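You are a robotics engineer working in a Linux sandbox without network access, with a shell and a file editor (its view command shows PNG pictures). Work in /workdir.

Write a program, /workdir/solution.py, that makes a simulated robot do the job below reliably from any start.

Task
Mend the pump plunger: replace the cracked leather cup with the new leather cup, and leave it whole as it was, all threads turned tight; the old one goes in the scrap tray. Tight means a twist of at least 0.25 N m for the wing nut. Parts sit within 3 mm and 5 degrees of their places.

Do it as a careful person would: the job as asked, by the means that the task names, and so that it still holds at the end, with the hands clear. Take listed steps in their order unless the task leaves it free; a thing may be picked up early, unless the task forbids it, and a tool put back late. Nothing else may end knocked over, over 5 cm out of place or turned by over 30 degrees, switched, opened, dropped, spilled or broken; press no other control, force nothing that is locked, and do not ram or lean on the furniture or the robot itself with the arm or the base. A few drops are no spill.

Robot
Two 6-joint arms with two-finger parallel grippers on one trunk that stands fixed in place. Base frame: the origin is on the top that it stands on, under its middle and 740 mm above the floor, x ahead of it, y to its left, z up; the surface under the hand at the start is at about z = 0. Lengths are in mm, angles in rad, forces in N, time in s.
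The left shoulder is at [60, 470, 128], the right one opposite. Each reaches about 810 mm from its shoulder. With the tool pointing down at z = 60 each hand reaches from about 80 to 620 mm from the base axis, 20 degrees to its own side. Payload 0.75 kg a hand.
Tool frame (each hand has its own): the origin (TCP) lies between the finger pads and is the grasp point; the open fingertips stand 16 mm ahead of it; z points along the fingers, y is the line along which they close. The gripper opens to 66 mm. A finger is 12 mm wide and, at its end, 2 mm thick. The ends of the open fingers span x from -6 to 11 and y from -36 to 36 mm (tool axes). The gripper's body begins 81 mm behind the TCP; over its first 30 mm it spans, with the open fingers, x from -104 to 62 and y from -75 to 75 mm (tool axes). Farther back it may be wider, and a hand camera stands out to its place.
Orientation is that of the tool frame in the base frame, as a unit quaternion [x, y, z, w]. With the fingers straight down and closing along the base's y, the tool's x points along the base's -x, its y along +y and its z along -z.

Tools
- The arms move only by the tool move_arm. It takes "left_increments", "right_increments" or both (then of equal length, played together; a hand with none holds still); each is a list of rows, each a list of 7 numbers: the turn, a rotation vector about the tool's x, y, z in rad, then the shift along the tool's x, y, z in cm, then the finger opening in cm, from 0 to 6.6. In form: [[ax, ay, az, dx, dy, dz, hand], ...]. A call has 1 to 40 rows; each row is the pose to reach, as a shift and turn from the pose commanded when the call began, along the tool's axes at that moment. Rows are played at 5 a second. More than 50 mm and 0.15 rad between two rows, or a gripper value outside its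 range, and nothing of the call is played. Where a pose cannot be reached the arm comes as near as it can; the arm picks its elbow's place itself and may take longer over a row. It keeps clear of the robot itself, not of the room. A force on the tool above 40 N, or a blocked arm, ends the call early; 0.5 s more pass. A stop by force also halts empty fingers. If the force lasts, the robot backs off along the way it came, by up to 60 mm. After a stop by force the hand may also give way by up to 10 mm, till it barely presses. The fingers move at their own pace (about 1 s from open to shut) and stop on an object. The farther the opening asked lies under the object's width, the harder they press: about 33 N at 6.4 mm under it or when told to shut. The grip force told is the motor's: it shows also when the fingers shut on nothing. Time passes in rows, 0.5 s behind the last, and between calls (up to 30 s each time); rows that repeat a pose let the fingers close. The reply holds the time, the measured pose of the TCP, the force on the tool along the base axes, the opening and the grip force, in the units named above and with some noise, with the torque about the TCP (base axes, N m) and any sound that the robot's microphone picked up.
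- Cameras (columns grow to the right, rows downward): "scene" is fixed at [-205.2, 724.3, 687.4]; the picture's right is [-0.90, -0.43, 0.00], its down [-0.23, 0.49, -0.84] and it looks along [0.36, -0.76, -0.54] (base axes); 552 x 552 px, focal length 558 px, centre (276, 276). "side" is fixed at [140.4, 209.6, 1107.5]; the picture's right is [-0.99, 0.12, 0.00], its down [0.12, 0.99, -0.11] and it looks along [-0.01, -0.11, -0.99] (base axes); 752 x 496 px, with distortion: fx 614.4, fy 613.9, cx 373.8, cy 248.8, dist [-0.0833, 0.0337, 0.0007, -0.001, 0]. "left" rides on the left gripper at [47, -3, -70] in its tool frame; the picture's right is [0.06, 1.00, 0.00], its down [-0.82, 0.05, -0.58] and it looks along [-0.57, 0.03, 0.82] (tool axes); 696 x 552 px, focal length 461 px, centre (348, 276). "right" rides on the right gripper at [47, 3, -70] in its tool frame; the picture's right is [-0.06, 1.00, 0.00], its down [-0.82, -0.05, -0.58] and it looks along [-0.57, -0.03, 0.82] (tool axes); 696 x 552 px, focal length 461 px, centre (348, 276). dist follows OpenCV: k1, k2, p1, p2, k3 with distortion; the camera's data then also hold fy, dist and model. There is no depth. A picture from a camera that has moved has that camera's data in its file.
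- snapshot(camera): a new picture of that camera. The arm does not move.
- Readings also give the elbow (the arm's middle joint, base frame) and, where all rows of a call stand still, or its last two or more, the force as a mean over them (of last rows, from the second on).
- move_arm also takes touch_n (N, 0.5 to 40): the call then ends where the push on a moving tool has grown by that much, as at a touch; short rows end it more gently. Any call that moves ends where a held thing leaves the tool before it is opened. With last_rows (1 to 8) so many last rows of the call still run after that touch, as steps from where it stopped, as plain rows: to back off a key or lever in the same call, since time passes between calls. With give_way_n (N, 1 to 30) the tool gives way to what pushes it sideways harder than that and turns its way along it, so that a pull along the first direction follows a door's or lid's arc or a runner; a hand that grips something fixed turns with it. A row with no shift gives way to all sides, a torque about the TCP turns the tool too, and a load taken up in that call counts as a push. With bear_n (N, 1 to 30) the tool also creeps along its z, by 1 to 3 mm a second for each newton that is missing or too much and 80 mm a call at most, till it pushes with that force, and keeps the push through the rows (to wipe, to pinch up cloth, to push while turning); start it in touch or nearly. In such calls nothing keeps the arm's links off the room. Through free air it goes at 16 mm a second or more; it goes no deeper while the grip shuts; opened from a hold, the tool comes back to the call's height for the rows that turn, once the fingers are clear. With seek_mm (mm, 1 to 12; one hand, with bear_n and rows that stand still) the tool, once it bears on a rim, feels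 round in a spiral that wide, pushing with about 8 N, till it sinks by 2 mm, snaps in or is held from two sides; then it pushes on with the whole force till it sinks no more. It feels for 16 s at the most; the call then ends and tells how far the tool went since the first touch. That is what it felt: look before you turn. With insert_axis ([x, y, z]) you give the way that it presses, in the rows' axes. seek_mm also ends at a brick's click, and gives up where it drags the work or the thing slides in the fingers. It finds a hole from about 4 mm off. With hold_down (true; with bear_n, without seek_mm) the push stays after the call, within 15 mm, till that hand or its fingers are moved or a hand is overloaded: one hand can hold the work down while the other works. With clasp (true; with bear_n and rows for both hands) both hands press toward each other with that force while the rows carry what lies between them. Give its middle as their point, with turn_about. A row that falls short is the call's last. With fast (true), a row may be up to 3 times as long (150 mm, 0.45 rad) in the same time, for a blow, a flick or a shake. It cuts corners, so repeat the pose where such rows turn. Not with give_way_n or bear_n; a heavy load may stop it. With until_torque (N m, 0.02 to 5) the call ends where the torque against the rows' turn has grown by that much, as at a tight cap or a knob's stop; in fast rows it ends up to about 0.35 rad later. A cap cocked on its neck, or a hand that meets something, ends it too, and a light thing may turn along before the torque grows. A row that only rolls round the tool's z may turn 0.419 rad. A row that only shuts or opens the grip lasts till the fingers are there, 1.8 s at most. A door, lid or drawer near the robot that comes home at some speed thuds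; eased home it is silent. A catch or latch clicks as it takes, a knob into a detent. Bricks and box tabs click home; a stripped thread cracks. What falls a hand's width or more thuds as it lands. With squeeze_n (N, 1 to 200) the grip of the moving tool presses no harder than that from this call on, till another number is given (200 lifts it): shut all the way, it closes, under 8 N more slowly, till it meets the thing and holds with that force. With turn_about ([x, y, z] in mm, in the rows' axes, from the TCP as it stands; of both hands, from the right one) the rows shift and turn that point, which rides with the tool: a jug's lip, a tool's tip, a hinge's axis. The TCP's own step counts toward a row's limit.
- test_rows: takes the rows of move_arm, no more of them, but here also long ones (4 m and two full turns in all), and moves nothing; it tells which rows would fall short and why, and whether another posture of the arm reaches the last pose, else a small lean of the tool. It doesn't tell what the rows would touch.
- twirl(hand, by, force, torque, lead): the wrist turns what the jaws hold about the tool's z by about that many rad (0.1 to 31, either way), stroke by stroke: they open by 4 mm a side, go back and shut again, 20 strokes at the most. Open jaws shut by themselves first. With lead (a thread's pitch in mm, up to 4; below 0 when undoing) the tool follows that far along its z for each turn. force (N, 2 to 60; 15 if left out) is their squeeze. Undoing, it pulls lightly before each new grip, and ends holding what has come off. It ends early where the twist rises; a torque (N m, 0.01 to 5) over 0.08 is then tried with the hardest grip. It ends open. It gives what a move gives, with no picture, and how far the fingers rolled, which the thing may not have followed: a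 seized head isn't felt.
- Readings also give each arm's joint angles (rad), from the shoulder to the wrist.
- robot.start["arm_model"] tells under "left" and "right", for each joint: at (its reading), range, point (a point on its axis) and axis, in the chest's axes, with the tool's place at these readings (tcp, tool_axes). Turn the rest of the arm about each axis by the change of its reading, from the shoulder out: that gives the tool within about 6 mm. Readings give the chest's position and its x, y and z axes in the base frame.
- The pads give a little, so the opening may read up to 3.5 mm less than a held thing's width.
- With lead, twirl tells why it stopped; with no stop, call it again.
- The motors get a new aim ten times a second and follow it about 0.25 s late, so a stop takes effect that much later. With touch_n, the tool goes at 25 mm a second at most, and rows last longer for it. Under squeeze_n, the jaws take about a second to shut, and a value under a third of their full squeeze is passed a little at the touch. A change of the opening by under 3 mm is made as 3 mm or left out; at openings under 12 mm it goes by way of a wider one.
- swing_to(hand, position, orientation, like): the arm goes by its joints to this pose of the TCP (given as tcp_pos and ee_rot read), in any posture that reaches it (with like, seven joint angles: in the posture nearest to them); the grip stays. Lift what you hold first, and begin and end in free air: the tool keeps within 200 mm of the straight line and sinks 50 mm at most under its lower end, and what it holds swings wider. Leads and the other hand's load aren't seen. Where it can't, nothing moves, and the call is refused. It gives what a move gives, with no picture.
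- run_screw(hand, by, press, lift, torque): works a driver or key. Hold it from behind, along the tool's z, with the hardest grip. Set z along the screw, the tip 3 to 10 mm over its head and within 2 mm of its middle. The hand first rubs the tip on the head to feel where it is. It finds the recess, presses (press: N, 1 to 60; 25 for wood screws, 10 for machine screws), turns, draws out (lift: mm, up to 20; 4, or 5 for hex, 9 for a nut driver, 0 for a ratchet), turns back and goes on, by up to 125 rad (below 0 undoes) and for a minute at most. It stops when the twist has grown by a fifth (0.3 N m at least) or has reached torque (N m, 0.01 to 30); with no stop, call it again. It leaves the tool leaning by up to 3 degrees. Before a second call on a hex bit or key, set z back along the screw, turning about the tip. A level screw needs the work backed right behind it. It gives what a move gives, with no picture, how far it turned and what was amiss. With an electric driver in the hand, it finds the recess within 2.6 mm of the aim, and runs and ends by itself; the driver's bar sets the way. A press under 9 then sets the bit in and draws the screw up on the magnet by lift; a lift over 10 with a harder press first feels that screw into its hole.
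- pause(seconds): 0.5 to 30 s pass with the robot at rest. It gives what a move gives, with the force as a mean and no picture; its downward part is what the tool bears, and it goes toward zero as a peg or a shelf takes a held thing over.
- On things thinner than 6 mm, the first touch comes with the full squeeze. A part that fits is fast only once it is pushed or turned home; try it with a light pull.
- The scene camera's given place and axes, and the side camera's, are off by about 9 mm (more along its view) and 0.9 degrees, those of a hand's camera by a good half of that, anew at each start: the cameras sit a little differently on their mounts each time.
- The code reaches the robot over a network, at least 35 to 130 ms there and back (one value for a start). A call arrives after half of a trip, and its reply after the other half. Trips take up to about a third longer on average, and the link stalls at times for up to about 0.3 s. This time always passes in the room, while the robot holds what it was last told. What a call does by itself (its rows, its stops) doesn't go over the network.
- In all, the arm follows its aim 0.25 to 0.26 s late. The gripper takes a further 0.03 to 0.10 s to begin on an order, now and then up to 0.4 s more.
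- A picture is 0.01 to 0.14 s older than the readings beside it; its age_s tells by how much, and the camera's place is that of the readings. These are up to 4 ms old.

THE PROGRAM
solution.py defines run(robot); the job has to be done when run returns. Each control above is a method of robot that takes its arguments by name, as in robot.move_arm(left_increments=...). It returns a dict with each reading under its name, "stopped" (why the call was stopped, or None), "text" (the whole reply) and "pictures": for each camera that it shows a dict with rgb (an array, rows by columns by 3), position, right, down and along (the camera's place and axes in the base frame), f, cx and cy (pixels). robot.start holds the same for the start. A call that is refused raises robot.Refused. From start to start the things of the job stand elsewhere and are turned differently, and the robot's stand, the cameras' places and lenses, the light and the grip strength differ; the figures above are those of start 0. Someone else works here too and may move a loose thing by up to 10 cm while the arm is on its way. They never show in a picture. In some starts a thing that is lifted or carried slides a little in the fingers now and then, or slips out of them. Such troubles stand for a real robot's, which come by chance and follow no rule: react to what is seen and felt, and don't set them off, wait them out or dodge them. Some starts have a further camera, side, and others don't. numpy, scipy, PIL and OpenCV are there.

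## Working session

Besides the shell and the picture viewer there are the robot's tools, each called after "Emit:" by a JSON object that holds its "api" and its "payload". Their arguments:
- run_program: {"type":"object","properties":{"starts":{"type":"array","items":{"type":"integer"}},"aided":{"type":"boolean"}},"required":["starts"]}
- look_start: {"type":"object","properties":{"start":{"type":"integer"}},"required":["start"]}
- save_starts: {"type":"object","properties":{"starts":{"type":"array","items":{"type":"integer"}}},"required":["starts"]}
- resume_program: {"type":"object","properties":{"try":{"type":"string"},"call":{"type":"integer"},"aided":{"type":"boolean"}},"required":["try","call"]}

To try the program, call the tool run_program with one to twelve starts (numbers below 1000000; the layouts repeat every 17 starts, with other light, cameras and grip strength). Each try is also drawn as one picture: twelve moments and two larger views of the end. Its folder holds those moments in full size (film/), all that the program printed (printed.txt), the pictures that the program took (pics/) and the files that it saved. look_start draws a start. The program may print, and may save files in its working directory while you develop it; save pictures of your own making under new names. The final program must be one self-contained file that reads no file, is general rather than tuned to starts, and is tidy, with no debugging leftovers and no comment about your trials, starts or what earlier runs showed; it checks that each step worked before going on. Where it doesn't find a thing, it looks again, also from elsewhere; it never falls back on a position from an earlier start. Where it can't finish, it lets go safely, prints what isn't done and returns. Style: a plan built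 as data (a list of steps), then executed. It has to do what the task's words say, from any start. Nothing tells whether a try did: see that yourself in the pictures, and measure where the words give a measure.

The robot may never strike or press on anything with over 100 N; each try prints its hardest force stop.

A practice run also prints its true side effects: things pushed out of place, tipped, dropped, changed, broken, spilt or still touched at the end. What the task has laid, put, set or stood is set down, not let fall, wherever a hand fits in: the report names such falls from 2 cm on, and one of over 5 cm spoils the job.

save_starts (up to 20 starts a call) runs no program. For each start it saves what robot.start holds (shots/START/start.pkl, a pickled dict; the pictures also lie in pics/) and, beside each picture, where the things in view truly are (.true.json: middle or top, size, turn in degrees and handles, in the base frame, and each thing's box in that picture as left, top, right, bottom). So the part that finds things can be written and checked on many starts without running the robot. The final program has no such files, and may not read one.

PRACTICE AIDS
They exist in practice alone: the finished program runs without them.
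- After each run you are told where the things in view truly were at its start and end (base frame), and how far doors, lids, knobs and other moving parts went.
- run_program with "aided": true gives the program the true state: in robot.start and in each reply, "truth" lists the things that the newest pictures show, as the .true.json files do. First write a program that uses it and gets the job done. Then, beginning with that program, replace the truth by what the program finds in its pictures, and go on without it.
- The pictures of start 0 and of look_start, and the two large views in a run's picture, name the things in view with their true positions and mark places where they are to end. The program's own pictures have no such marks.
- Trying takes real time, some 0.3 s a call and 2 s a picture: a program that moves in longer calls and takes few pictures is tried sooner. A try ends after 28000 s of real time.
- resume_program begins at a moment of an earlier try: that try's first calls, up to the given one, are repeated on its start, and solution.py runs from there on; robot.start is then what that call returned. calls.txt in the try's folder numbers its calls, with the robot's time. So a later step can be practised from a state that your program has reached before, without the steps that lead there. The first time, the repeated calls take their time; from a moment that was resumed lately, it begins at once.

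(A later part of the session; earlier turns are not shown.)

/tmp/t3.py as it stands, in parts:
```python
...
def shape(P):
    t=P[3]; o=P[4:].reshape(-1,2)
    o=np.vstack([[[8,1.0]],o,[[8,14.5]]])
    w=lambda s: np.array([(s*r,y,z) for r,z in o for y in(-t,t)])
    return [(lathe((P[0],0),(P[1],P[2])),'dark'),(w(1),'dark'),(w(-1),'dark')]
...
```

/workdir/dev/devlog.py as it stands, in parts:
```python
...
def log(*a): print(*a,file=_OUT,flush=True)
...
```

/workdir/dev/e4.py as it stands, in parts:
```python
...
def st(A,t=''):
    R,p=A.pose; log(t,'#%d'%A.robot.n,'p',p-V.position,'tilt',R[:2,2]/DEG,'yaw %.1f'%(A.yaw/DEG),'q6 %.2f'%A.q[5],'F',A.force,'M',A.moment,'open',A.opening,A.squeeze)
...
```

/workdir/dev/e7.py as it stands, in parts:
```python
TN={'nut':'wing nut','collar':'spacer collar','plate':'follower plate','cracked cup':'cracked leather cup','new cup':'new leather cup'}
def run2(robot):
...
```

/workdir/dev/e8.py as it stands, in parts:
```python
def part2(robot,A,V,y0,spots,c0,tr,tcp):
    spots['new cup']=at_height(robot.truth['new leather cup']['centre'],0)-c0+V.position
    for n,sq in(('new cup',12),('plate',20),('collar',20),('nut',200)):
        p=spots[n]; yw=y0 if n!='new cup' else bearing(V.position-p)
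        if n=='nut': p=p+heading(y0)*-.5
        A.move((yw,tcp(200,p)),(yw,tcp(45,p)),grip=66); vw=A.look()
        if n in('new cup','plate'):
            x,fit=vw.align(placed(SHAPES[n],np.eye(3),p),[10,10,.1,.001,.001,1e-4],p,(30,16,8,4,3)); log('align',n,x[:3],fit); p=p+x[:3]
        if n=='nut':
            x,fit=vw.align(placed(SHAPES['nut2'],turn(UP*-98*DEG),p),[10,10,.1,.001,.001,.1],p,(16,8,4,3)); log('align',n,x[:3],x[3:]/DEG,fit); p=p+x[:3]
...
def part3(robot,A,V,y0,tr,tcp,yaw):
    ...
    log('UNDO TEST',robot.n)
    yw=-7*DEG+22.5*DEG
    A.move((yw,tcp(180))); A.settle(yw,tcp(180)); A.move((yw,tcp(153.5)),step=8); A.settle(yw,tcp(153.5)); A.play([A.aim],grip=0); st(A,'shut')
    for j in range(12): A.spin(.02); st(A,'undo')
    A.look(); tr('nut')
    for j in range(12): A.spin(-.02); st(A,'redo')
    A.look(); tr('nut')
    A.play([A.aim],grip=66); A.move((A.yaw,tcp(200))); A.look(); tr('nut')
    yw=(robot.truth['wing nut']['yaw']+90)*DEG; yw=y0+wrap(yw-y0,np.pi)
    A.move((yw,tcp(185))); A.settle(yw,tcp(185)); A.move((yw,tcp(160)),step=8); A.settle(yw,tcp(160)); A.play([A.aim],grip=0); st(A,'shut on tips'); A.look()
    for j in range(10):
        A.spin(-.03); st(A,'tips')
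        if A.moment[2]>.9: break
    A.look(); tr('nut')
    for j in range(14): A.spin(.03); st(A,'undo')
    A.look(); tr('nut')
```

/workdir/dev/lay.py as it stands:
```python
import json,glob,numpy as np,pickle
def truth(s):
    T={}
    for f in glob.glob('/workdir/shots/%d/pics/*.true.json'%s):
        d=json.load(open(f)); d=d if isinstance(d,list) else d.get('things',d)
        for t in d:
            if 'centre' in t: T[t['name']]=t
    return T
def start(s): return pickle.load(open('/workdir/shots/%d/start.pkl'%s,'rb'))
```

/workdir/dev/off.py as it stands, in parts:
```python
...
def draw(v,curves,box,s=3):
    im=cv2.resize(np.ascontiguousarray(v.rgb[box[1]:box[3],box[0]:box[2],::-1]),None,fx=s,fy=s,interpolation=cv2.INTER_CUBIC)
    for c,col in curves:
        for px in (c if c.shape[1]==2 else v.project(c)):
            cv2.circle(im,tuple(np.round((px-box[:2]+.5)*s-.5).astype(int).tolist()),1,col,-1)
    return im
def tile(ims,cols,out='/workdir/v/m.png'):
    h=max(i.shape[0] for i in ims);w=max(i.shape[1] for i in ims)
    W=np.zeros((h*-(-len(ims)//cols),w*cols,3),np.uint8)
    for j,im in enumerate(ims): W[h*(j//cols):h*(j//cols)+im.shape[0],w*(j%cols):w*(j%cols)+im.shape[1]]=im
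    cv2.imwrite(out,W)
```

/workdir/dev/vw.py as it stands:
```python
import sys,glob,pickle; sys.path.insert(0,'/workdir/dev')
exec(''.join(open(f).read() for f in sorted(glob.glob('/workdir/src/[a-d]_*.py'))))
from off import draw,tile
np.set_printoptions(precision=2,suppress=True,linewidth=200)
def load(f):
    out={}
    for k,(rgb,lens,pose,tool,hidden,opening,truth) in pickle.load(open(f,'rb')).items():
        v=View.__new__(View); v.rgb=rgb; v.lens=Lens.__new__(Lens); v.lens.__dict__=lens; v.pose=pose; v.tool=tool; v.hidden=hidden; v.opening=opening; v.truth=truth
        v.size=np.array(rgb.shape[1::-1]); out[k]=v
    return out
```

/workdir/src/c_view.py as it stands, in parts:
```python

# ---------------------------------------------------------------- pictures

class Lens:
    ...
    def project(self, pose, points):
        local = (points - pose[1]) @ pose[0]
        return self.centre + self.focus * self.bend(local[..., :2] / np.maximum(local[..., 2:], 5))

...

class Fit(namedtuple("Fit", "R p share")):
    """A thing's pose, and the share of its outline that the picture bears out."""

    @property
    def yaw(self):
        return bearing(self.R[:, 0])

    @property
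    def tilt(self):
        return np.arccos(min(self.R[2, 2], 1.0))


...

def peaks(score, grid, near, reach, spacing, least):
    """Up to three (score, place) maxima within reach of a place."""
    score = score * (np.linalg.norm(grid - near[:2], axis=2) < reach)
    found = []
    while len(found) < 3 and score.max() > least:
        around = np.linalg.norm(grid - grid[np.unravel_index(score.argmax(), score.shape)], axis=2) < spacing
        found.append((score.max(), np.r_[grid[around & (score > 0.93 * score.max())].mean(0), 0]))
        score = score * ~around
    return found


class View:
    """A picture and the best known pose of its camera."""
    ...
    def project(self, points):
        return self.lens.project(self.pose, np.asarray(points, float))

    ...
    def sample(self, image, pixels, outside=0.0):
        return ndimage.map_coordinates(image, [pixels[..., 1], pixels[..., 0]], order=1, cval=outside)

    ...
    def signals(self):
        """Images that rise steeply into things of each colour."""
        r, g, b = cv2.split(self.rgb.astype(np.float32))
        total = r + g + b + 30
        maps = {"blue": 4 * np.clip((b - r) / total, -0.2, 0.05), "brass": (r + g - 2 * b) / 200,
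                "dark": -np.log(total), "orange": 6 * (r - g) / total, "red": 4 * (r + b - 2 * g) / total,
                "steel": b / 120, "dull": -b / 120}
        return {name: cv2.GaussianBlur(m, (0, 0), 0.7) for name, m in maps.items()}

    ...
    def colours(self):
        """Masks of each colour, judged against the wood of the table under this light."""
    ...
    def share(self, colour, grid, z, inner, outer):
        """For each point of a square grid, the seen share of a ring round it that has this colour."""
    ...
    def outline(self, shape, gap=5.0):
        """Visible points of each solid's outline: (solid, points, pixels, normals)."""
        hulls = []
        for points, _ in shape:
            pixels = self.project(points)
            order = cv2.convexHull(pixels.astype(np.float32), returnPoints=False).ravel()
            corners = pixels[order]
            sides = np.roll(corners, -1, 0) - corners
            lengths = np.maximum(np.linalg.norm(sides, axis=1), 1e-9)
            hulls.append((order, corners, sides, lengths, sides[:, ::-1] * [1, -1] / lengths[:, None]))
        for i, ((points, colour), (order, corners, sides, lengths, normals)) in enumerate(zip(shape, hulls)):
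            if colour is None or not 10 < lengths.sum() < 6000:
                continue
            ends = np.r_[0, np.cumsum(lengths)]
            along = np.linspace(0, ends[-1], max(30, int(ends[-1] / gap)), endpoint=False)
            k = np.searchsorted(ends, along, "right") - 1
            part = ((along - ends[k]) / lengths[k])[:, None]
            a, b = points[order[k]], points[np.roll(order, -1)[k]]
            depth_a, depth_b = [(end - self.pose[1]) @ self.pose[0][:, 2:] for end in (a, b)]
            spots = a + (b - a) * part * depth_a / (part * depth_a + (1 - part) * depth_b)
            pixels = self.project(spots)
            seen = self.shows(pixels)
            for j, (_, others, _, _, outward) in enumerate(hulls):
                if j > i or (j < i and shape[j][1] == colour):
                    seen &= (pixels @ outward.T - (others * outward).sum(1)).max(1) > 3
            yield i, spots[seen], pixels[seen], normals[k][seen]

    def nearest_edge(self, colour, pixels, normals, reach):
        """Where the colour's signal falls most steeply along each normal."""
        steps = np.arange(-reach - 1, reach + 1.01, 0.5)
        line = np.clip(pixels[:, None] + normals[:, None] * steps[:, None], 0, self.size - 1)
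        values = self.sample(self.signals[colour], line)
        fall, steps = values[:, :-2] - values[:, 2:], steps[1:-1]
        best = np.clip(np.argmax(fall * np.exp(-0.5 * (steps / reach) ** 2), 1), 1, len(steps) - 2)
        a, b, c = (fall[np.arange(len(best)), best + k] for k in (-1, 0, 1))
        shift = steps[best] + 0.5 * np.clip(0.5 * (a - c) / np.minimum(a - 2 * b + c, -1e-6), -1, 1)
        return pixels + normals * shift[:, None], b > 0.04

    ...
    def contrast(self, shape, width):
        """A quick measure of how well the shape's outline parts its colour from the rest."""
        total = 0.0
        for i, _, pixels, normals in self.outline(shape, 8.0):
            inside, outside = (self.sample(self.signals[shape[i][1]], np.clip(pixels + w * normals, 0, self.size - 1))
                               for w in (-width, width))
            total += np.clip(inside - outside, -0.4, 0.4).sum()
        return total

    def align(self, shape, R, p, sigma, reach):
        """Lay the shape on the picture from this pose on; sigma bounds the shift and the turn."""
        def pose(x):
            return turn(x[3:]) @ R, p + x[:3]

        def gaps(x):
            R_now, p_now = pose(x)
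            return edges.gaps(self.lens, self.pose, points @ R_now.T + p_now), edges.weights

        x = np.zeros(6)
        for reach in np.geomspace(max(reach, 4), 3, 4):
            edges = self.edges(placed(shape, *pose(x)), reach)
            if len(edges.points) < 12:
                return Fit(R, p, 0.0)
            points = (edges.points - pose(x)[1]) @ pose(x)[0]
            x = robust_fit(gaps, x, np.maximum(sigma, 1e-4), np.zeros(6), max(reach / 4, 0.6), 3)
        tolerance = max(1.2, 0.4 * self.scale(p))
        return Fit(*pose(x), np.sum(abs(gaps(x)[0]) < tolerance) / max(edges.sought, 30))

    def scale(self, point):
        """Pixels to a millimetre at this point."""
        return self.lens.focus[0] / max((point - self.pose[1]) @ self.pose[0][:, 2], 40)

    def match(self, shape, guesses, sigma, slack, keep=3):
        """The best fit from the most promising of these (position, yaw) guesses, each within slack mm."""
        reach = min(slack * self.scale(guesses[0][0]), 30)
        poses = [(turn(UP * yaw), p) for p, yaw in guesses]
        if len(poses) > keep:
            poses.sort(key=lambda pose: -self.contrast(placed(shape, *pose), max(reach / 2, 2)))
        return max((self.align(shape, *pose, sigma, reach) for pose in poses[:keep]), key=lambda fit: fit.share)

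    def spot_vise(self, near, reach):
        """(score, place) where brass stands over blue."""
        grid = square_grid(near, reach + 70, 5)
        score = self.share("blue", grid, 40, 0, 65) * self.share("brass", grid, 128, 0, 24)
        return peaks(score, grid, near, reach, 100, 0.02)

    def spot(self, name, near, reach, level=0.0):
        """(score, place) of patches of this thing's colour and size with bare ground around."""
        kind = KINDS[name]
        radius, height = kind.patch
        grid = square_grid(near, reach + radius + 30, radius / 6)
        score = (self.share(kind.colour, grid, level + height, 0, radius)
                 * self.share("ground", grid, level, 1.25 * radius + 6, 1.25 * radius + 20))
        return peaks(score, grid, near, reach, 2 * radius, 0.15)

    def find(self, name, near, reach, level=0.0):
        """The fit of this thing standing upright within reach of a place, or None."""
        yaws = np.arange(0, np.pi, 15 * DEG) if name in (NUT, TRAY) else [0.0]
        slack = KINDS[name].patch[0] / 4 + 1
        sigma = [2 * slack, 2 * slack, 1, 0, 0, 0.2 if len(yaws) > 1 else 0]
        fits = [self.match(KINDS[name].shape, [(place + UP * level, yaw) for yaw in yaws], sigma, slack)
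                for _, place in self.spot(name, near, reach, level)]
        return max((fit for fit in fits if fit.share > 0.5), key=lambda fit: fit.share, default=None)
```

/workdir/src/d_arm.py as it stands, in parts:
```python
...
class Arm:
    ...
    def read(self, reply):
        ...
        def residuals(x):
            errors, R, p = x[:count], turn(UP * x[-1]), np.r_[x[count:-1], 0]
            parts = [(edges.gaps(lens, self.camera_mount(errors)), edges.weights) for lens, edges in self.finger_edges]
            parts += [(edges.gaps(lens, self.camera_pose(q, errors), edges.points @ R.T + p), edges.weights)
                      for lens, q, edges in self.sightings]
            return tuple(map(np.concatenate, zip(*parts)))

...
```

View /workdir/v/m.png

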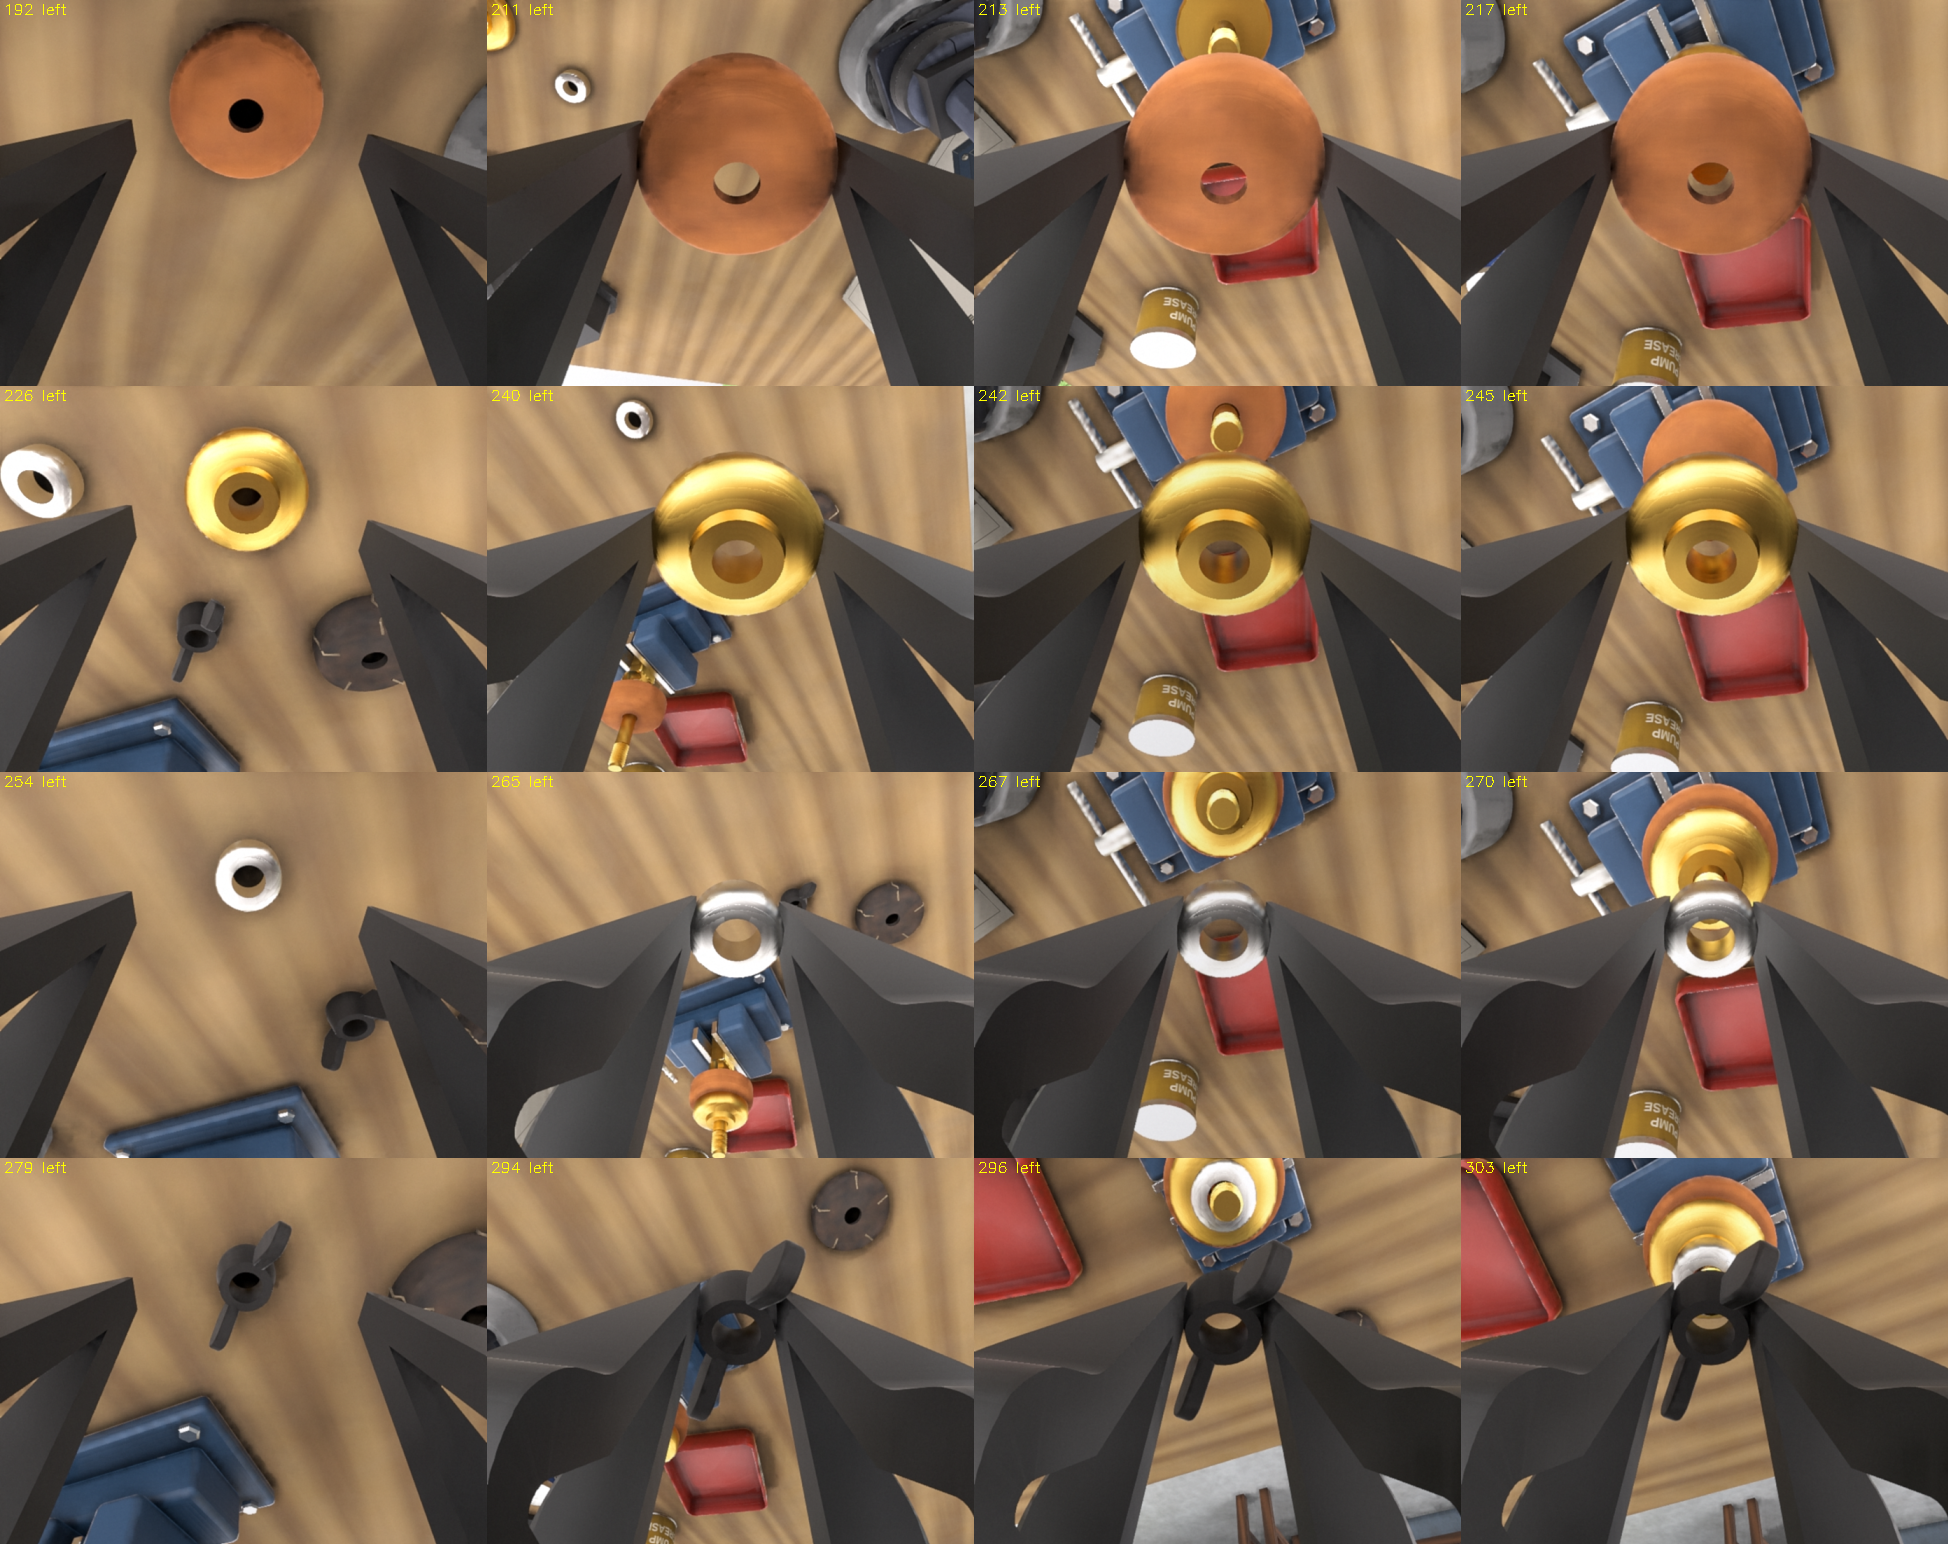

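```bash
cd /workdir && mkdir -p old/src2 && cp src/*.py old/src2/ && cat > src/a_head.py <<'E'
"""Mend the pump plunger: swap the cracked leather cup for the new one.

Lengths are in mm, angles in rad. A pose is a pair (R, p) in the base frame. A hand's
yaw is the bearing of its camera side; a thing's place is the middle of its underside.
"""
import copy
from collections import namedtuple
from functools import cached_property

import cv2
import numpy as np
from scipy import ndimage
from scipy.spatial.transform import Rotation

DEG = np.pi / 180
UP = np.array([0.0, 0.0, 1.0])


class Trouble(Exception):
    """A step did not work."""


# ---------------------------------------------------------------- geometry

def turn(vector):
    return cv2.Rodrigues(np.array(vector, float))[0]


def turn_of(R):
    return Rotation.from_matrix(R).as_rotvec()


def wrap(angle, period=2 * np.pi):
    return (angle + period / 2) % period - period / 2


def heading(angle):
    return np.array([np.cos(angle), np.sin(angle), 0.0])


def bearing(vector):
    return np.arctan2(vector[1], vector[0])


def apart(a, b):
    """Distance in the plan view."""
    return np.hypot(a[0] - b[0], a[1] - b[1])


def at_height(point, z):
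    return np.array([point[0], point[1], z], float)


def square_grid(centre, reach, cell):
    span = np.arange(-reach, reach + cell, cell)
    return np.dstack(np.meshgrid(centre[0] + span, centre[1] + span, indexing="ij"))


def robust_fit(residuals, start, sigma, centre=None, scale=1.0, rounds=4):
    """Gauss-Newton with Cauchy weights and a normal prior of spread sigma."""
    x = np.array(start, float)
    sigma = np.asarray(sigma, float)
    centre = x.copy() if centre is None else centre
    for _ in range(rounds):
        r, weight = residuals(x)
        J = np.column_stack([(residuals(x + step * 1e-4)[0] - r) * 1e4 for step in np.diag(sigma)])
        w = weight / (1 + (r / scale) ** 2)
        step = np.linalg.solve(J.T @ (J * w[:, None]) + np.eye(len(x)),
                               J.T @ (w * r) + (x - centre) / sigma)
        x -= step * sigma
    return x


class Fit(namedtuple("Fit", "R p share")):
    """A thing's pose, and the share of its outline that a picture bears out."""

    @property
    def yaw(self):
        return bearing(self.R[:, 0])

    @property
    def tilt(self):
        return np.arccos(min(abs(self.R[2, 2]), 1.0))


def upright(p, yaw=0.0, share=0.0):
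    return Fit(turn(UP * yaw), np.array(p, float), share)

E
cat > src/b_shapes.py <<'E'

# ---------------------------------------------------------------- shapes
# A shape is a list of convex solids (points, colour), lowest first. The colour names the
# picture signal that rises into the solid; a "rim" is any edge, and None only hides others.

def rounded_box(x, y, z, radius):
    bounds = np.array([x, y, z], float)
    ways = [heading(a * DEG) * np.cos(b * DEG) + UP * np.sin(b * DEG)
            for b in (0, 30, 60) for a in (0, 30, 60, 90)] + [UP]
    corner = np.diff(bounds).ravel() / 2 - radius + radius * np.array(ways)
    signs = [(a, b, c) for a in (-1, 1) for b in (-1, 1) for c in (-1, 1)]
    return np.concatenate([bounds.mean(1) + corner * sign for sign in signs])


def lathe(*profile):
    """Rings of (radius, z)."""
    ring = np.array([heading(a) for a in np.arange(0, 360, 5) * DEG])
    return np.concatenate([ring * radius + UP * z for radius, z in profile])


def wing(side):
    outline = [(8, 1), (18.7, 6.3), (26.9, 17.2), (26.9, 21.5), (21.1, 26.5), (17.5, 23.8), (8, 14.5)]
    return np.array([(side * r, y, z) for r, z in outline for y in (-2.25, 2.25)], float)


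def placed(shape, R, p):
    return [(points @ R.T + p, colour) for points, colour in shape]


def fingers(opening):
    """Both fingers in the tool frame, as the hand camera sees their outline."""
    corners = np.array([(16.5, 20.3, -26.2), (8.3, 0.27, 16.5), (-1.5, -0.21, 15.3), (-22.7, 5.87, -41.3)])
    return [(corners + [0, opening / 2, 0]) * [1, side, 1] for side in (-1, 1)]


NUT, COLLAR, PLATE, OLD_CUP, NEW_CUP, TRAY = (
    "wing nut", "collar", "follower plate", "cracked cup", "new cup", "scrap tray")

# A part: its shape, the colour, radius and height of the patch by which it is spotted, its
# radius and height, the heights of its bore's mouth and of its seat on the rod, the force
# to grip it with and the openings that then tell of a proper hold.
Kind = namedtuple("Kind", "shape colour patch bulk mouth seat squeeze width")
CUP = lathe((28.6, 0), (28.8, 11.9), (28.2, 14.9), (24.9, 18))
KINDS = {
    NUT: Kind([(lathe((11.9, 0), (10, 15.2)), "dark"), (wing(1), "dark"), (wing(-1), "dark")],
              "dark", (11, 10), (27, 27), 0, 150.0, 200, (18.5, 24.5)),
    COLLAR: Kind([(lathe((12.55, 0), (12.55, 12)), None), (lathe((12.55, 12)), "steel"), (lathe((6.5, 12)), "rim")],
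                 "steel", (13, 11), (13, 12), 0, 138.0, 25, (21, 27)),
    PLATE: Kind([(lathe((23.8, 1.2), (23.8, 7.9), (22.7, 9.8)), "brass"), (lathe((12.5, 16)), "rim"),
                 (lathe((6.5, 16)), "rim")], "brass", (24, 9), (24, 16), 0, 122.0, 25, (41, 49)),
    OLD_CUP: Kind([(CUP, "dark"), (lathe((6.25, 18)), "rim")], "worn", (29, 13), (29, 18), 15, 104.0, 12, (48, 60)),
    NEW_CUP: Kind([(CUP, "orange"), (lathe((6.25, 18)), "rim")], "orange", (29, 13), (29, 18), 15, 104.0, 12, (48, 60)),
}
STUD_TOP = 163.9
THREAD_TOP = 160.4
PITCH = 1.75
TRAY_FLOOR = 4.0

# The vise in its own frame: the plunger rod at the origin, x toward the handle.
VISE = [(rounded_box((-75.8, 86.1), (-50.9, 50.9), (0, 10.9), 4.8), "blue"),
        (rounded_box((-60.5, 75.6), (-28.4, 28.4), (5, 42), 5.6), "blue"),
        (rounded_box((13.9, 40.6), (-40.3, 40.3), (41, 73.7), 4.7), "blue"),
        (rounded_box((-40.3, -13.9), (-40.3, 40.3), (41, 73.7), 4.7), "blue"),
        (rounded_box((-14, 14), (-42, 42), (50, 75), 1), None),
        (rounded_box((75, 110), (-8, 8), (20, 38), 1), None),
        (rounded_box((92, 108), (-62, 62), (24, 34), 1), None),
        (lathe((23.4, 109), (23.4, 115.2)), "brass")]


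def rod_top(stack):
    """The stud or the nut's hub, as it stands out of these parts."""
    if NUT in stack:
        return [(lathe((13, 150), (13, 176)), None)]
    foot = KINDS[stack[-1]].seat + KINDS[stack[-1]].bulk[1] if stack else 119
    return [(lathe((6.5, foot), (6.5, THREAD_TOP)), None), (lathe((4.9, STUD_TOP)), "rim")]


def vise_shape(stack):
    """The vise with these parts on the rod."""
    parts = [placed(KINDS[name].shape, np.eye(3), UP * KINDS[name].seat) for name in stack if name != NUT]
    return sum(parts, VISE) + rod_top(stack)

E
python3 - <<'E'
s=open('/workdir/src/c_view.py').read()
a=s.index('class Fit(');b=s.index('def peaks(')
s=s[:a]+s[b:]
s=s.replace('''                "dark": -np.log(total), "orange": 6 * (r - g) / total, "red": 4 * (r + b - 2 * g) / total,
                "steel": b / 120, "dull": -b / 120}''','''                "dark": -np.log(total), "orange": 6 * (r - g) / total, "steel": b / 120, "rim": (g + b) / 240}''')
s=s.replace('''                if j > i or (j < i and shape[j][1] == colour):''','''                if j > i or (j < i and shape[j][1] == colour != "rim"):''')
s=s.replace('''        fall, steps = values[:, :-2] - values[:, 2:], steps[1:-1]
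''','''        fall, steps = values[:, :-2] - values[:, 2:], steps[1:-1]
        fall = abs(fall) if colour == "rim" else fall
''')
s=s.replace('''            total += np.clip(inside - outside, -0.4, 0.4).sum()
''','''            total += np.clip(inside - outside, -0.4, 0.4).sum() * (shape[i][1] != "rim")
''')
a=s.index('    def align(');
s=s[:a]+'''    def scale(self, point):
        """Pixels to a millimetre at this point."""
        return self.lens.focus[0] / max((point - self.pose[1]) @ self.pose[0][:, 2], 40)

    def align(self, shape, guess, sigma, reach):
        """Lay the shape on the picture from this pose on; sigma bounds the shift and the turn."""
        def pose(x):
            return turn(x[3:]) @ guess.R, guess.p + x[:3]

        def gaps(x):
            R, p = pose(x)
            return edges.gaps(self.lens, self.pose, points @ R.T + p), edges.weights

        x = np.zeros(6)
        for reach in np.geomspace(max(reach, 4), 3, 4):
            edges = self.edges(placed(shape, *pose(x)), reach)
            if len(edges.points) < 12:
                return guess._replace(share=0.0)
            points = (edges.points - pose(x)[1]) @ pose(x)[0]
            x = robust_fit(gaps, x, np.maximum(sigma, 1e-4), np.zeros(6), max(reach / 4, 0.6), 3)
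        tolerance = max(1.2, 0.4 * self.scale(guess.p))
        return Fit(*pose(x), np.sum(abs(gaps(x)[0]) < tolerance) / max(edges.sought, 30))

    def match(self, shape, guesses, sigma, slack, keep=3):
        """The best fit from the most promising of these guesses, each good to slack mm."""
        reach = min(slack * self.scale(guesses[0].p), 30)
        if len(guesses) > keep:
            guesses = sorted(guesses, key=lambda g: -self.contrast(placed(shape, g.R, g.p), max(reach / 2, 2)))
        return max((self.align(shape, guess, sigma, reach) for guess in guesses[:keep]), key=lambda fit: fit.share)

    def spot_vise(self, near, reach):
        """(score, place) where brass stands over blue."""
        grid = square_grid(near, reach + 70, 5)
        score = self.share("blue", grid, 40, 0, 65) * self.share("brass", grid, 128, 0, 24)
        return peaks(score, grid, near, reach, 100, 0.02)

    def find_vise(self, stack, near, yaws, tilt):
        """The fit of the vise near a place, for a camera whose tilt is known this well."""
        places = [place for _, place in self.spot_vise(near, 110)] or [near]
        guesses = [upright(places[0] + [x, y, 0], yaw) for yaw in yaws for x in (-7, 7) for y in (-7, 7)]
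        return self.match(vise_shape(stack), guesses, [20, 20, 12, tilt, tilt, 0.15], 14, 6)

    def anchor(self, seen, true):
        """Move the camera so that what was seen at one pose stands at its true one."""
        R = true.R @ seen.R.T
        self.pose = R @ self.pose[0], true.p + R @ (self.pose[1] - seen.p)

    def find(self, name, near, reach):
        """The fits of this part standing upright within reach of a place, the best first."""
        kind, level = KINDS[name], near[2]
        radius, height = kind.patch
        grid = square_grid(near, reach + radius + 30, radius / 6)
        score = (self.share(kind.colour, grid, level + height, 0, radius)
                 * self.share("ground", grid, level, 1.25 * radius + 6, 1.25 * radius + 20))
        yaws = np.arange(0, np.pi, 15 * DEG) if name == NUT else [0.0]
        sigma = [6, 6, 1, 0, 0, 0.2 * (name == NUT)]
        fits = [self.match(kind.shape, [upright(at_height(place, level), yaw) for yaw in yaws], sigma, radius / 4 + 1)
                for _, place in peaks(score, grid, near, reach, 2 * radius, 0.15)]
        return sorted((fit for fit in fits if fit.share > 0.5), key=lambda fit: -fit.share)

    def tray_votes(self, grid):
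        """1 where the picture is red over a tray's whole height, -1 where it shows the table."""
        red, wood = ([self.sample(self.colours[colour], self.project(np.dstack([grid, np.full(grid.shape[:2], z)])))
                      for z in (3, 25)] for colour in ("red", "wood"))
        return np.minimum(*red) - np.maximum(*wood)


def find_tray(views, near, reach):
    """The fit of the red rectangle that these pictures agree on; of equal ones, the nearest."""
    grid = square_grid(near, reach + 100, 4)
    votes = np.clip(sum(view.tray_votes(grid) for view in views), -1, 1).astype(np.float32)
    distance = np.linalg.norm(grid - near[:2], axis=2)
    fits = []
    for yaw in np.arange(0, np.pi, 7.5 * DEG):
        kernel = (abs(square_grid((0, 0), 96, 4) @ turn(UP * yaw)[:2, :2]) < (72, 57)).all(2).astype(np.float32)
        score = cv2.filter2D(votes, -1, kernel / kernel.sum(), borderType=cv2.BORDER_CONSTANT)
        score = np.where(distance < reach, score - 1e-4 * distance, -1)
        fits.append(upright(np.r_[grid[np.unravel_index(score.argmax(), score.shape)], 0], yaw, score.max()))
    return max(fits, key=lambda fit: fit.share)

'''
open('/workdir/src/c_view.py','w').write(s)
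E
cat > /tmp/t1.py <<'E'
exec(open('/workdir/dev/vw.py').read().replace('[a-d]','[a-c]'))
from lay import *
import time
ST=[OLD_CUP,PLATE,COLLAR,NUT]
for s in range(17):
    T=truth(s); st=start(s); c=at_height(T['wing nut']['centre'],0); yaw=(T['cracked leather cup']['yaw']+90)*DEG
    line='%2d '%s; fixed=[]
    for k,p in st['pictures'].items():
        v=View(p); t=time.time(); h=v.spot_vise(np.array([200,0,0.]),700)
        line+='\n    %-5s'%k+' '.join('%.2f@%d'%(sc,apart(pl,c)) for sc,pl in h)
        if h and apart(h[0][1],c)<80:
            f=v.find_vise(ST,h[0][1],np.arange(0,360,15)*DEG,.07 if k in('left','right') else .015)
            line+='  fit %.2f d%s yaw %.1f tilt %.1f (%.1fs)'%(f.share,(f.p-c).round(),wrap(f.yaw-yaw)/DEG,f.tilt/DEG,time.time()-t)
            if f.share>.5:
                v.anchor(f,upright(c,yaw)); fixed.append(v)
                line+=' cup '+str([(round(g.share,2),round(apart(g.p,T['new leather cup']['centre']))) for g in v.find(NEW_CUP,c,600)])
    f=find_tray(fixed,c,600) if fixed else None
    if f: line+='\n    tray %.2f %s %.0f'%(f.share,f.p,f.yaw/DEG)+(' err %.0f %.0f'%(apart(f.p,T['scrap tray']['centre']),wrap(f.yaw/DEG-T['scrap tray']['yaw'],180)) if 'scrap tray' in T else '')
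    print(line)
E
python3 /tmp/t1.py
```

```text
 0 
    scene0.46@34  fit 0.91 d[-26. -10.  -2.] yaw -1.6 tilt 0.5 (0.4s) cup [(np.float64(0.95), 1)]
    right
    left 
    side 0.29@5  fit 0.91 d[-4.  3.  1.] yaw 0.0 tilt 0.9 (0.6s) cup [(np.float64(0.9), 1)]
    tray 0.89 [ 296. -138.    0.] 120 err 2 -1
 1 
    scene0.34@4  fit 0.97 d[-15.  -1.  -1.] yaw 0.9 tilt 0.5 (0.4s) cup [(np.float64(0.97), 0)]
    right
    left 
    side 0.19@17  fit 0.49 d[11.  7. -7.] yaw 0.2 tilt 0.4 (0.5s)
    tray 0.97 [364. -44.   0.] 142 err 3 0
 2 
    scene0.47@29  fit 0.88 d[-6. 19. -3.] yaw -0.1 tilt 0.9 (0.4s) cup [(np.float64(0.97), 3)]
    right
    left 
    side 0.06@16  fit 0.47 d[-16. -17.   8.] yaw -0.5 tilt 1.0 (0.5s)
    tray 0.61 [ 208. -120.    0.] 52
 3 
    scene0.46@4  fit 0.93 d[ 7. -4.  2.] yaw 0.5 tilt 0.4 (0.4s) cup [(np.float64(0.97), 0)]
    right
    left 
    side 0.35@3  fit 0.85 d[-3.  3.  7.] yaw -0.1 tilt 0.3 (0.5s) cup [(np.float64(0.9), 0)]
    tray 0.96 [270. 300.   0.] 45 err 5 1
 4 
    scene0.45@34  fit 0.78 d[-4. 23. -8.] yaw -0.3 tilt 0.4 (0.4s) cup [(np.float64(0.92), 0)]
    right
    left 
    side 0.22@5  fit 0.88 d[-8.  4.  0.] yaw 0.2 tilt 0.3 (0.5s) cup []
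    tray 0.97 [344. -12.   0.] 105 err 1 1
 5 
    scene0.34@6  fit 0.96 d[-6.  3. -4.] yaw 0.0 tilt 0.6 (0.4s) cup [(np.float64(1.0), 1)]
    right
    left 
    side 0.29@6  fit 0.88 d[ -1. -11.   0.] yaw -0.1 tilt 0.2 (0.5s) cup [(np.float64(0.98), 1)]
    tray 0.98 [387. -92.   0.] 165 err 4 0
 6 
    scene0.47@36  fit 0.98 d[  0. -19.  -5.] yaw 1.0 tilt 0.3 (0.4s) cup [(np.float64(0.98), 3)]
    right
    left 
    side 0.23@6  fit 0.86 d[-7. -4. 10.] yaw 0.2 tilt 0.8 (0.5s) cup [(np.float64(0.97), 0)]
    tray 0.97 [ 264. -128.    0.] 52
 7 
    scene0.47@11  fit 0.87 d[ 8. -1. -6.] yaw 0.2 tilt 0.7 (0.4s) cup [(np.float64(0.95), 1)]
    right
    left 
    side 0.25@9  fit 0.85 d[  2. -12.   8.] yaw 179.9 tilt 1.6 (0.5s) cup [(np.float64(0.92), 457)]
    tray -0.04 [328. 392.   0.] 135 err 624 22
 8 
    scene0.46@13  fit 1.00 d[-21.  -8.   1.] yaw 0.1 tilt 0.5 (0.4s) cup [(np.float64(1.0), 2)]
    right
    left 
    side 0.31@7  fit 0.86 d[ 5. -5.  2.] yaw 0.5 tilt 1.0 (0.5s) cup [(np.float64(0.87), 2)]
    tray 0.98 [ 439. -187.    0.] 150 err 2 -1
 9 
    scene0.48@31  fit 0.89 d[-29.  18.   9.] yaw -0.6 tilt 0.4 (0.4s) cup [(np.float64(0.97), 3)]
    right
    left 
    side 0.25@33  fit 0.87 d[  9. -19.   9.] yaw -179.5 tilt 0.9 (0.5s) cup [(np.float64(0.97), 552)]
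    tray -0.04 [-64. 326.   0.] 0 err 538 -65
10 
    scene0.46@43  fit 0.93 d[ 9. 36. -3.] yaw -1.9 tilt 0.2 (0.4s) cup [(np.float64(0.98), 1)]
    right
    left 
    side 0.23@2  fit 0.90 d[ 2.  1. -7.] yaw 0.2 tilt 0.9 (0.5s) cup [(np.float64(0.82), 1)]
    tray 0.98 [  92. -226.    0.] 52 err 2 -2
11 
    scene0.48@20  fit 0.80 d[25. -1. -2.] yaw 0.1 tilt 0.3 (0.4s) cup [(np.float64(0.97), 1)]
    right0.22@17  fit 0.80 d[ 20. -11. -10.] yaw -2.3 tilt 1.7 (0.4s) cup []
    left 0.25@13  fit 0.89 d[ 16.  -0. -12.] yaw 0.9 tilt 1.4 (0.4s) cup []
    side 0.02@9  fit 0.71 d[-8. -5. -3.] yaw 0.0 tilt 0.3 (0.5s) cup []
    tray 0.98 [ 359. -176.    0.] 97 err 3 -4
12 
    scene0.38@15  fit 0.87 d[-6.  0. -9.] yaw -0.4 tilt 0.2 (0.4s) cup [(np.float64(0.97), 1)]
    right
    left 
    side 0.09@8  fit 0.49 d[11.  8. -3.] yaw -179.6 tilt 1.6 (0.5s)
    tray 0.94 [412. -68.   0.] 142 err 5 -2
13 
    scene0.51@7  fit 0.94 d[ 0. 25. -5.] yaw -0.3 tilt 0.9 (0.4s) cup [(np.float64(0.98), 2)]
    right0.07@13  fit 0.84 d[6. 4. 7.] yaw -177.4 tilt 3.6 (0.4s) cup [(np.float64(0.94), 300)]
    left 
    side 0.26@16  fit 0.93 d[-3. 11. -3.] yaw 0.1 tilt 0.4 (0.5s) cup [(np.float64(0.93), 0)]
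    tray 0.84 [ 100. -139.    0.] 142 err 4 -4
14 
    scene0.43@10  fit 0.92 d[-1. -9.  4.] yaw -0.1 tilt 0.4 (0.4s) cup [(np.float64(1.0), 2)]
    right
    left 
    side 0.22@8  fit 0.87 d[-1. -2.  2.] yaw 0.0 tilt 0.1 (0.5s) cup [(np.float64(0.98), 2)]
    tray 0.94 [ 104. -246.    0.] 82 err 3 -2
15 
    scene0.39@17  fit 0.95 d[ 24. -21.  -3.] yaw -0.3 tilt 0.5 (0.4s) cup [(np.float64(0.9), 1)]
    right
    left 
    side 0.56@24 0.13@132  fit 0.87 d[-8. -8. -6.] yaw 0.8 tilt 0.3 (0.5s) cup [(np.float64(0.98), 3)]
    tray 0.97 [360. -88.   0.] 135 err 1 4
16 
    scene0.30@13  fit 0.97 d[19. -1.  6.] yaw 0.1 tilt 1.0 (0.4s) cup [(np.float64(1.0), 1)]
    right
    left 
    side 0.27@4  fit 0.88 d[-0.  0.  4.] yaw -0.5 tilt 0.3 (0.5s) cup [(np.float64(0.83), 1)]
    tray 0.98 [ 132. -262.    0.] 7 err 1 2
```

```bash
cd /workdir && cat > /tmp/t2.py <<'E'
exec(open('/workdir/dev/vw.py').read().replace('[a-d]','[a-c]'))
from lay import *
ST=[OLD_CUP,PLATE,COLLAR,NUT]; ims=[]
H=np.array([(x,y,29.) for x in range(88,112,2) for y in range(-60,61,2)])
for s in range(17):
    T=truth(s); st=start(s); c=at_height(T['wing nut']['centre'],0); yaw=(T['cracked leather cup']['yaw']+90)*DEG
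    line='%2d '%s
    for k,p in st['pictures'].items():
        v=View(p); h=v.spot_vise(np.array([200,0,0.]),700)
        if h:
            fs=[v.find_vise(ST,h[0][1],[yaw+d],.07 if k in('left','right') else .015) for d in(0,np.pi)]
            sb=[v.sample(v.colours['steel'],v.project(H@f.R.T+f.p)).mean() for f in fs]
            line+=' | %-5s %.2f %.2f steel %.2f %.2f'%(k,fs[0].share,fs[1].share,*sb)
            if s in(1,7,9,13) :
                f=fs[0]; px=v.project(f.p+UP*70); r=int(150*v.scale(f.p)); box=np.clip(np.r_[px-r,px+r].astype(int),0,900)
                e=v.edges(placed(vise_shape(ST),f.R,f.p),3)
                ims.append(draw(v,[(e.points,(0,255,0))],box,400/(2*r)))
    print(line)
tile(ims,5)
E
python3 /tmp/t2.py
```

```text
 0  | scene 0.91 0.75 steel 0.39 0.00 | side  0.91 0.71 steel 0.20 0.00
 1  | scene 0.97 0.91 steel 0.31 0.00 | side  0.53 0.64 steel 0.22 0.00
 2  | scene 0.88 0.78 steel 0.13 0.00 | side  0.47 0.38 steel 0.02 0.00
 3  | scene 0.93 0.86 steel 0.29 0.00 | side  0.85 0.73 steel 0.23 0.00
 4  | scene 0.78 0.68 steel 0.25 0.00 | side  0.88 0.79 steel 0.00 0.00
 5  | scene 0.96 0.91 steel 0.28 0.00 | side  0.88 0.90 steel 0.21 0.00
 6  | scene 0.98 0.90 steel 0.43 0.00 | side  0.86 0.85 steel 0.14 0.00
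 7  | scene 0.87 0.76 steel 0.31 0.00 | side  0.85 0.85 steel 0.18 0.00
 8  | scene 1.00 0.94 steel 0.44 0.00 | side  0.86 0.92 steel 0.16 0.00
 9  | scene 0.89 0.73 steel 0.13 0.00 | side  0.86 0.87 steel 0.10 0.00
10  | scene 0.93 0.81 steel 0.27 0.00 | side  0.92 0.81 steel 0.23 0.00
11  | scene 0.80 0.70 steel 0.23 0.00 | right 0.80 0.71 steel 0.01 0.00 | left  0.89 0.72 steel 0.00 0.00 | side  0.71 0.61 steel 0.05 0.00
12  | scene 0.87 0.84 steel 0.32 0.00 | side  0.46 0.69 steel 0.24 0.00
13  | scene 0.94 0.78 steel 0.33 0.00 | right 0.90 0.83 steel 0.25 0.00 | side  0.93 0.73 steel 0.23 0.00
14  | scene 0.90 0.84 steel 0.23 0.00 | side  0.87 0.73 steel 0.13 0.00
15  | scene 0.95 0.73 steel 0.29 0.00 | side  0.86 0.78 steel 0.33 0.00
16  | scene 0.97 0.90 steel 0.35 0.00 | side  0.88 0.87 steel 0.20 0.00
```

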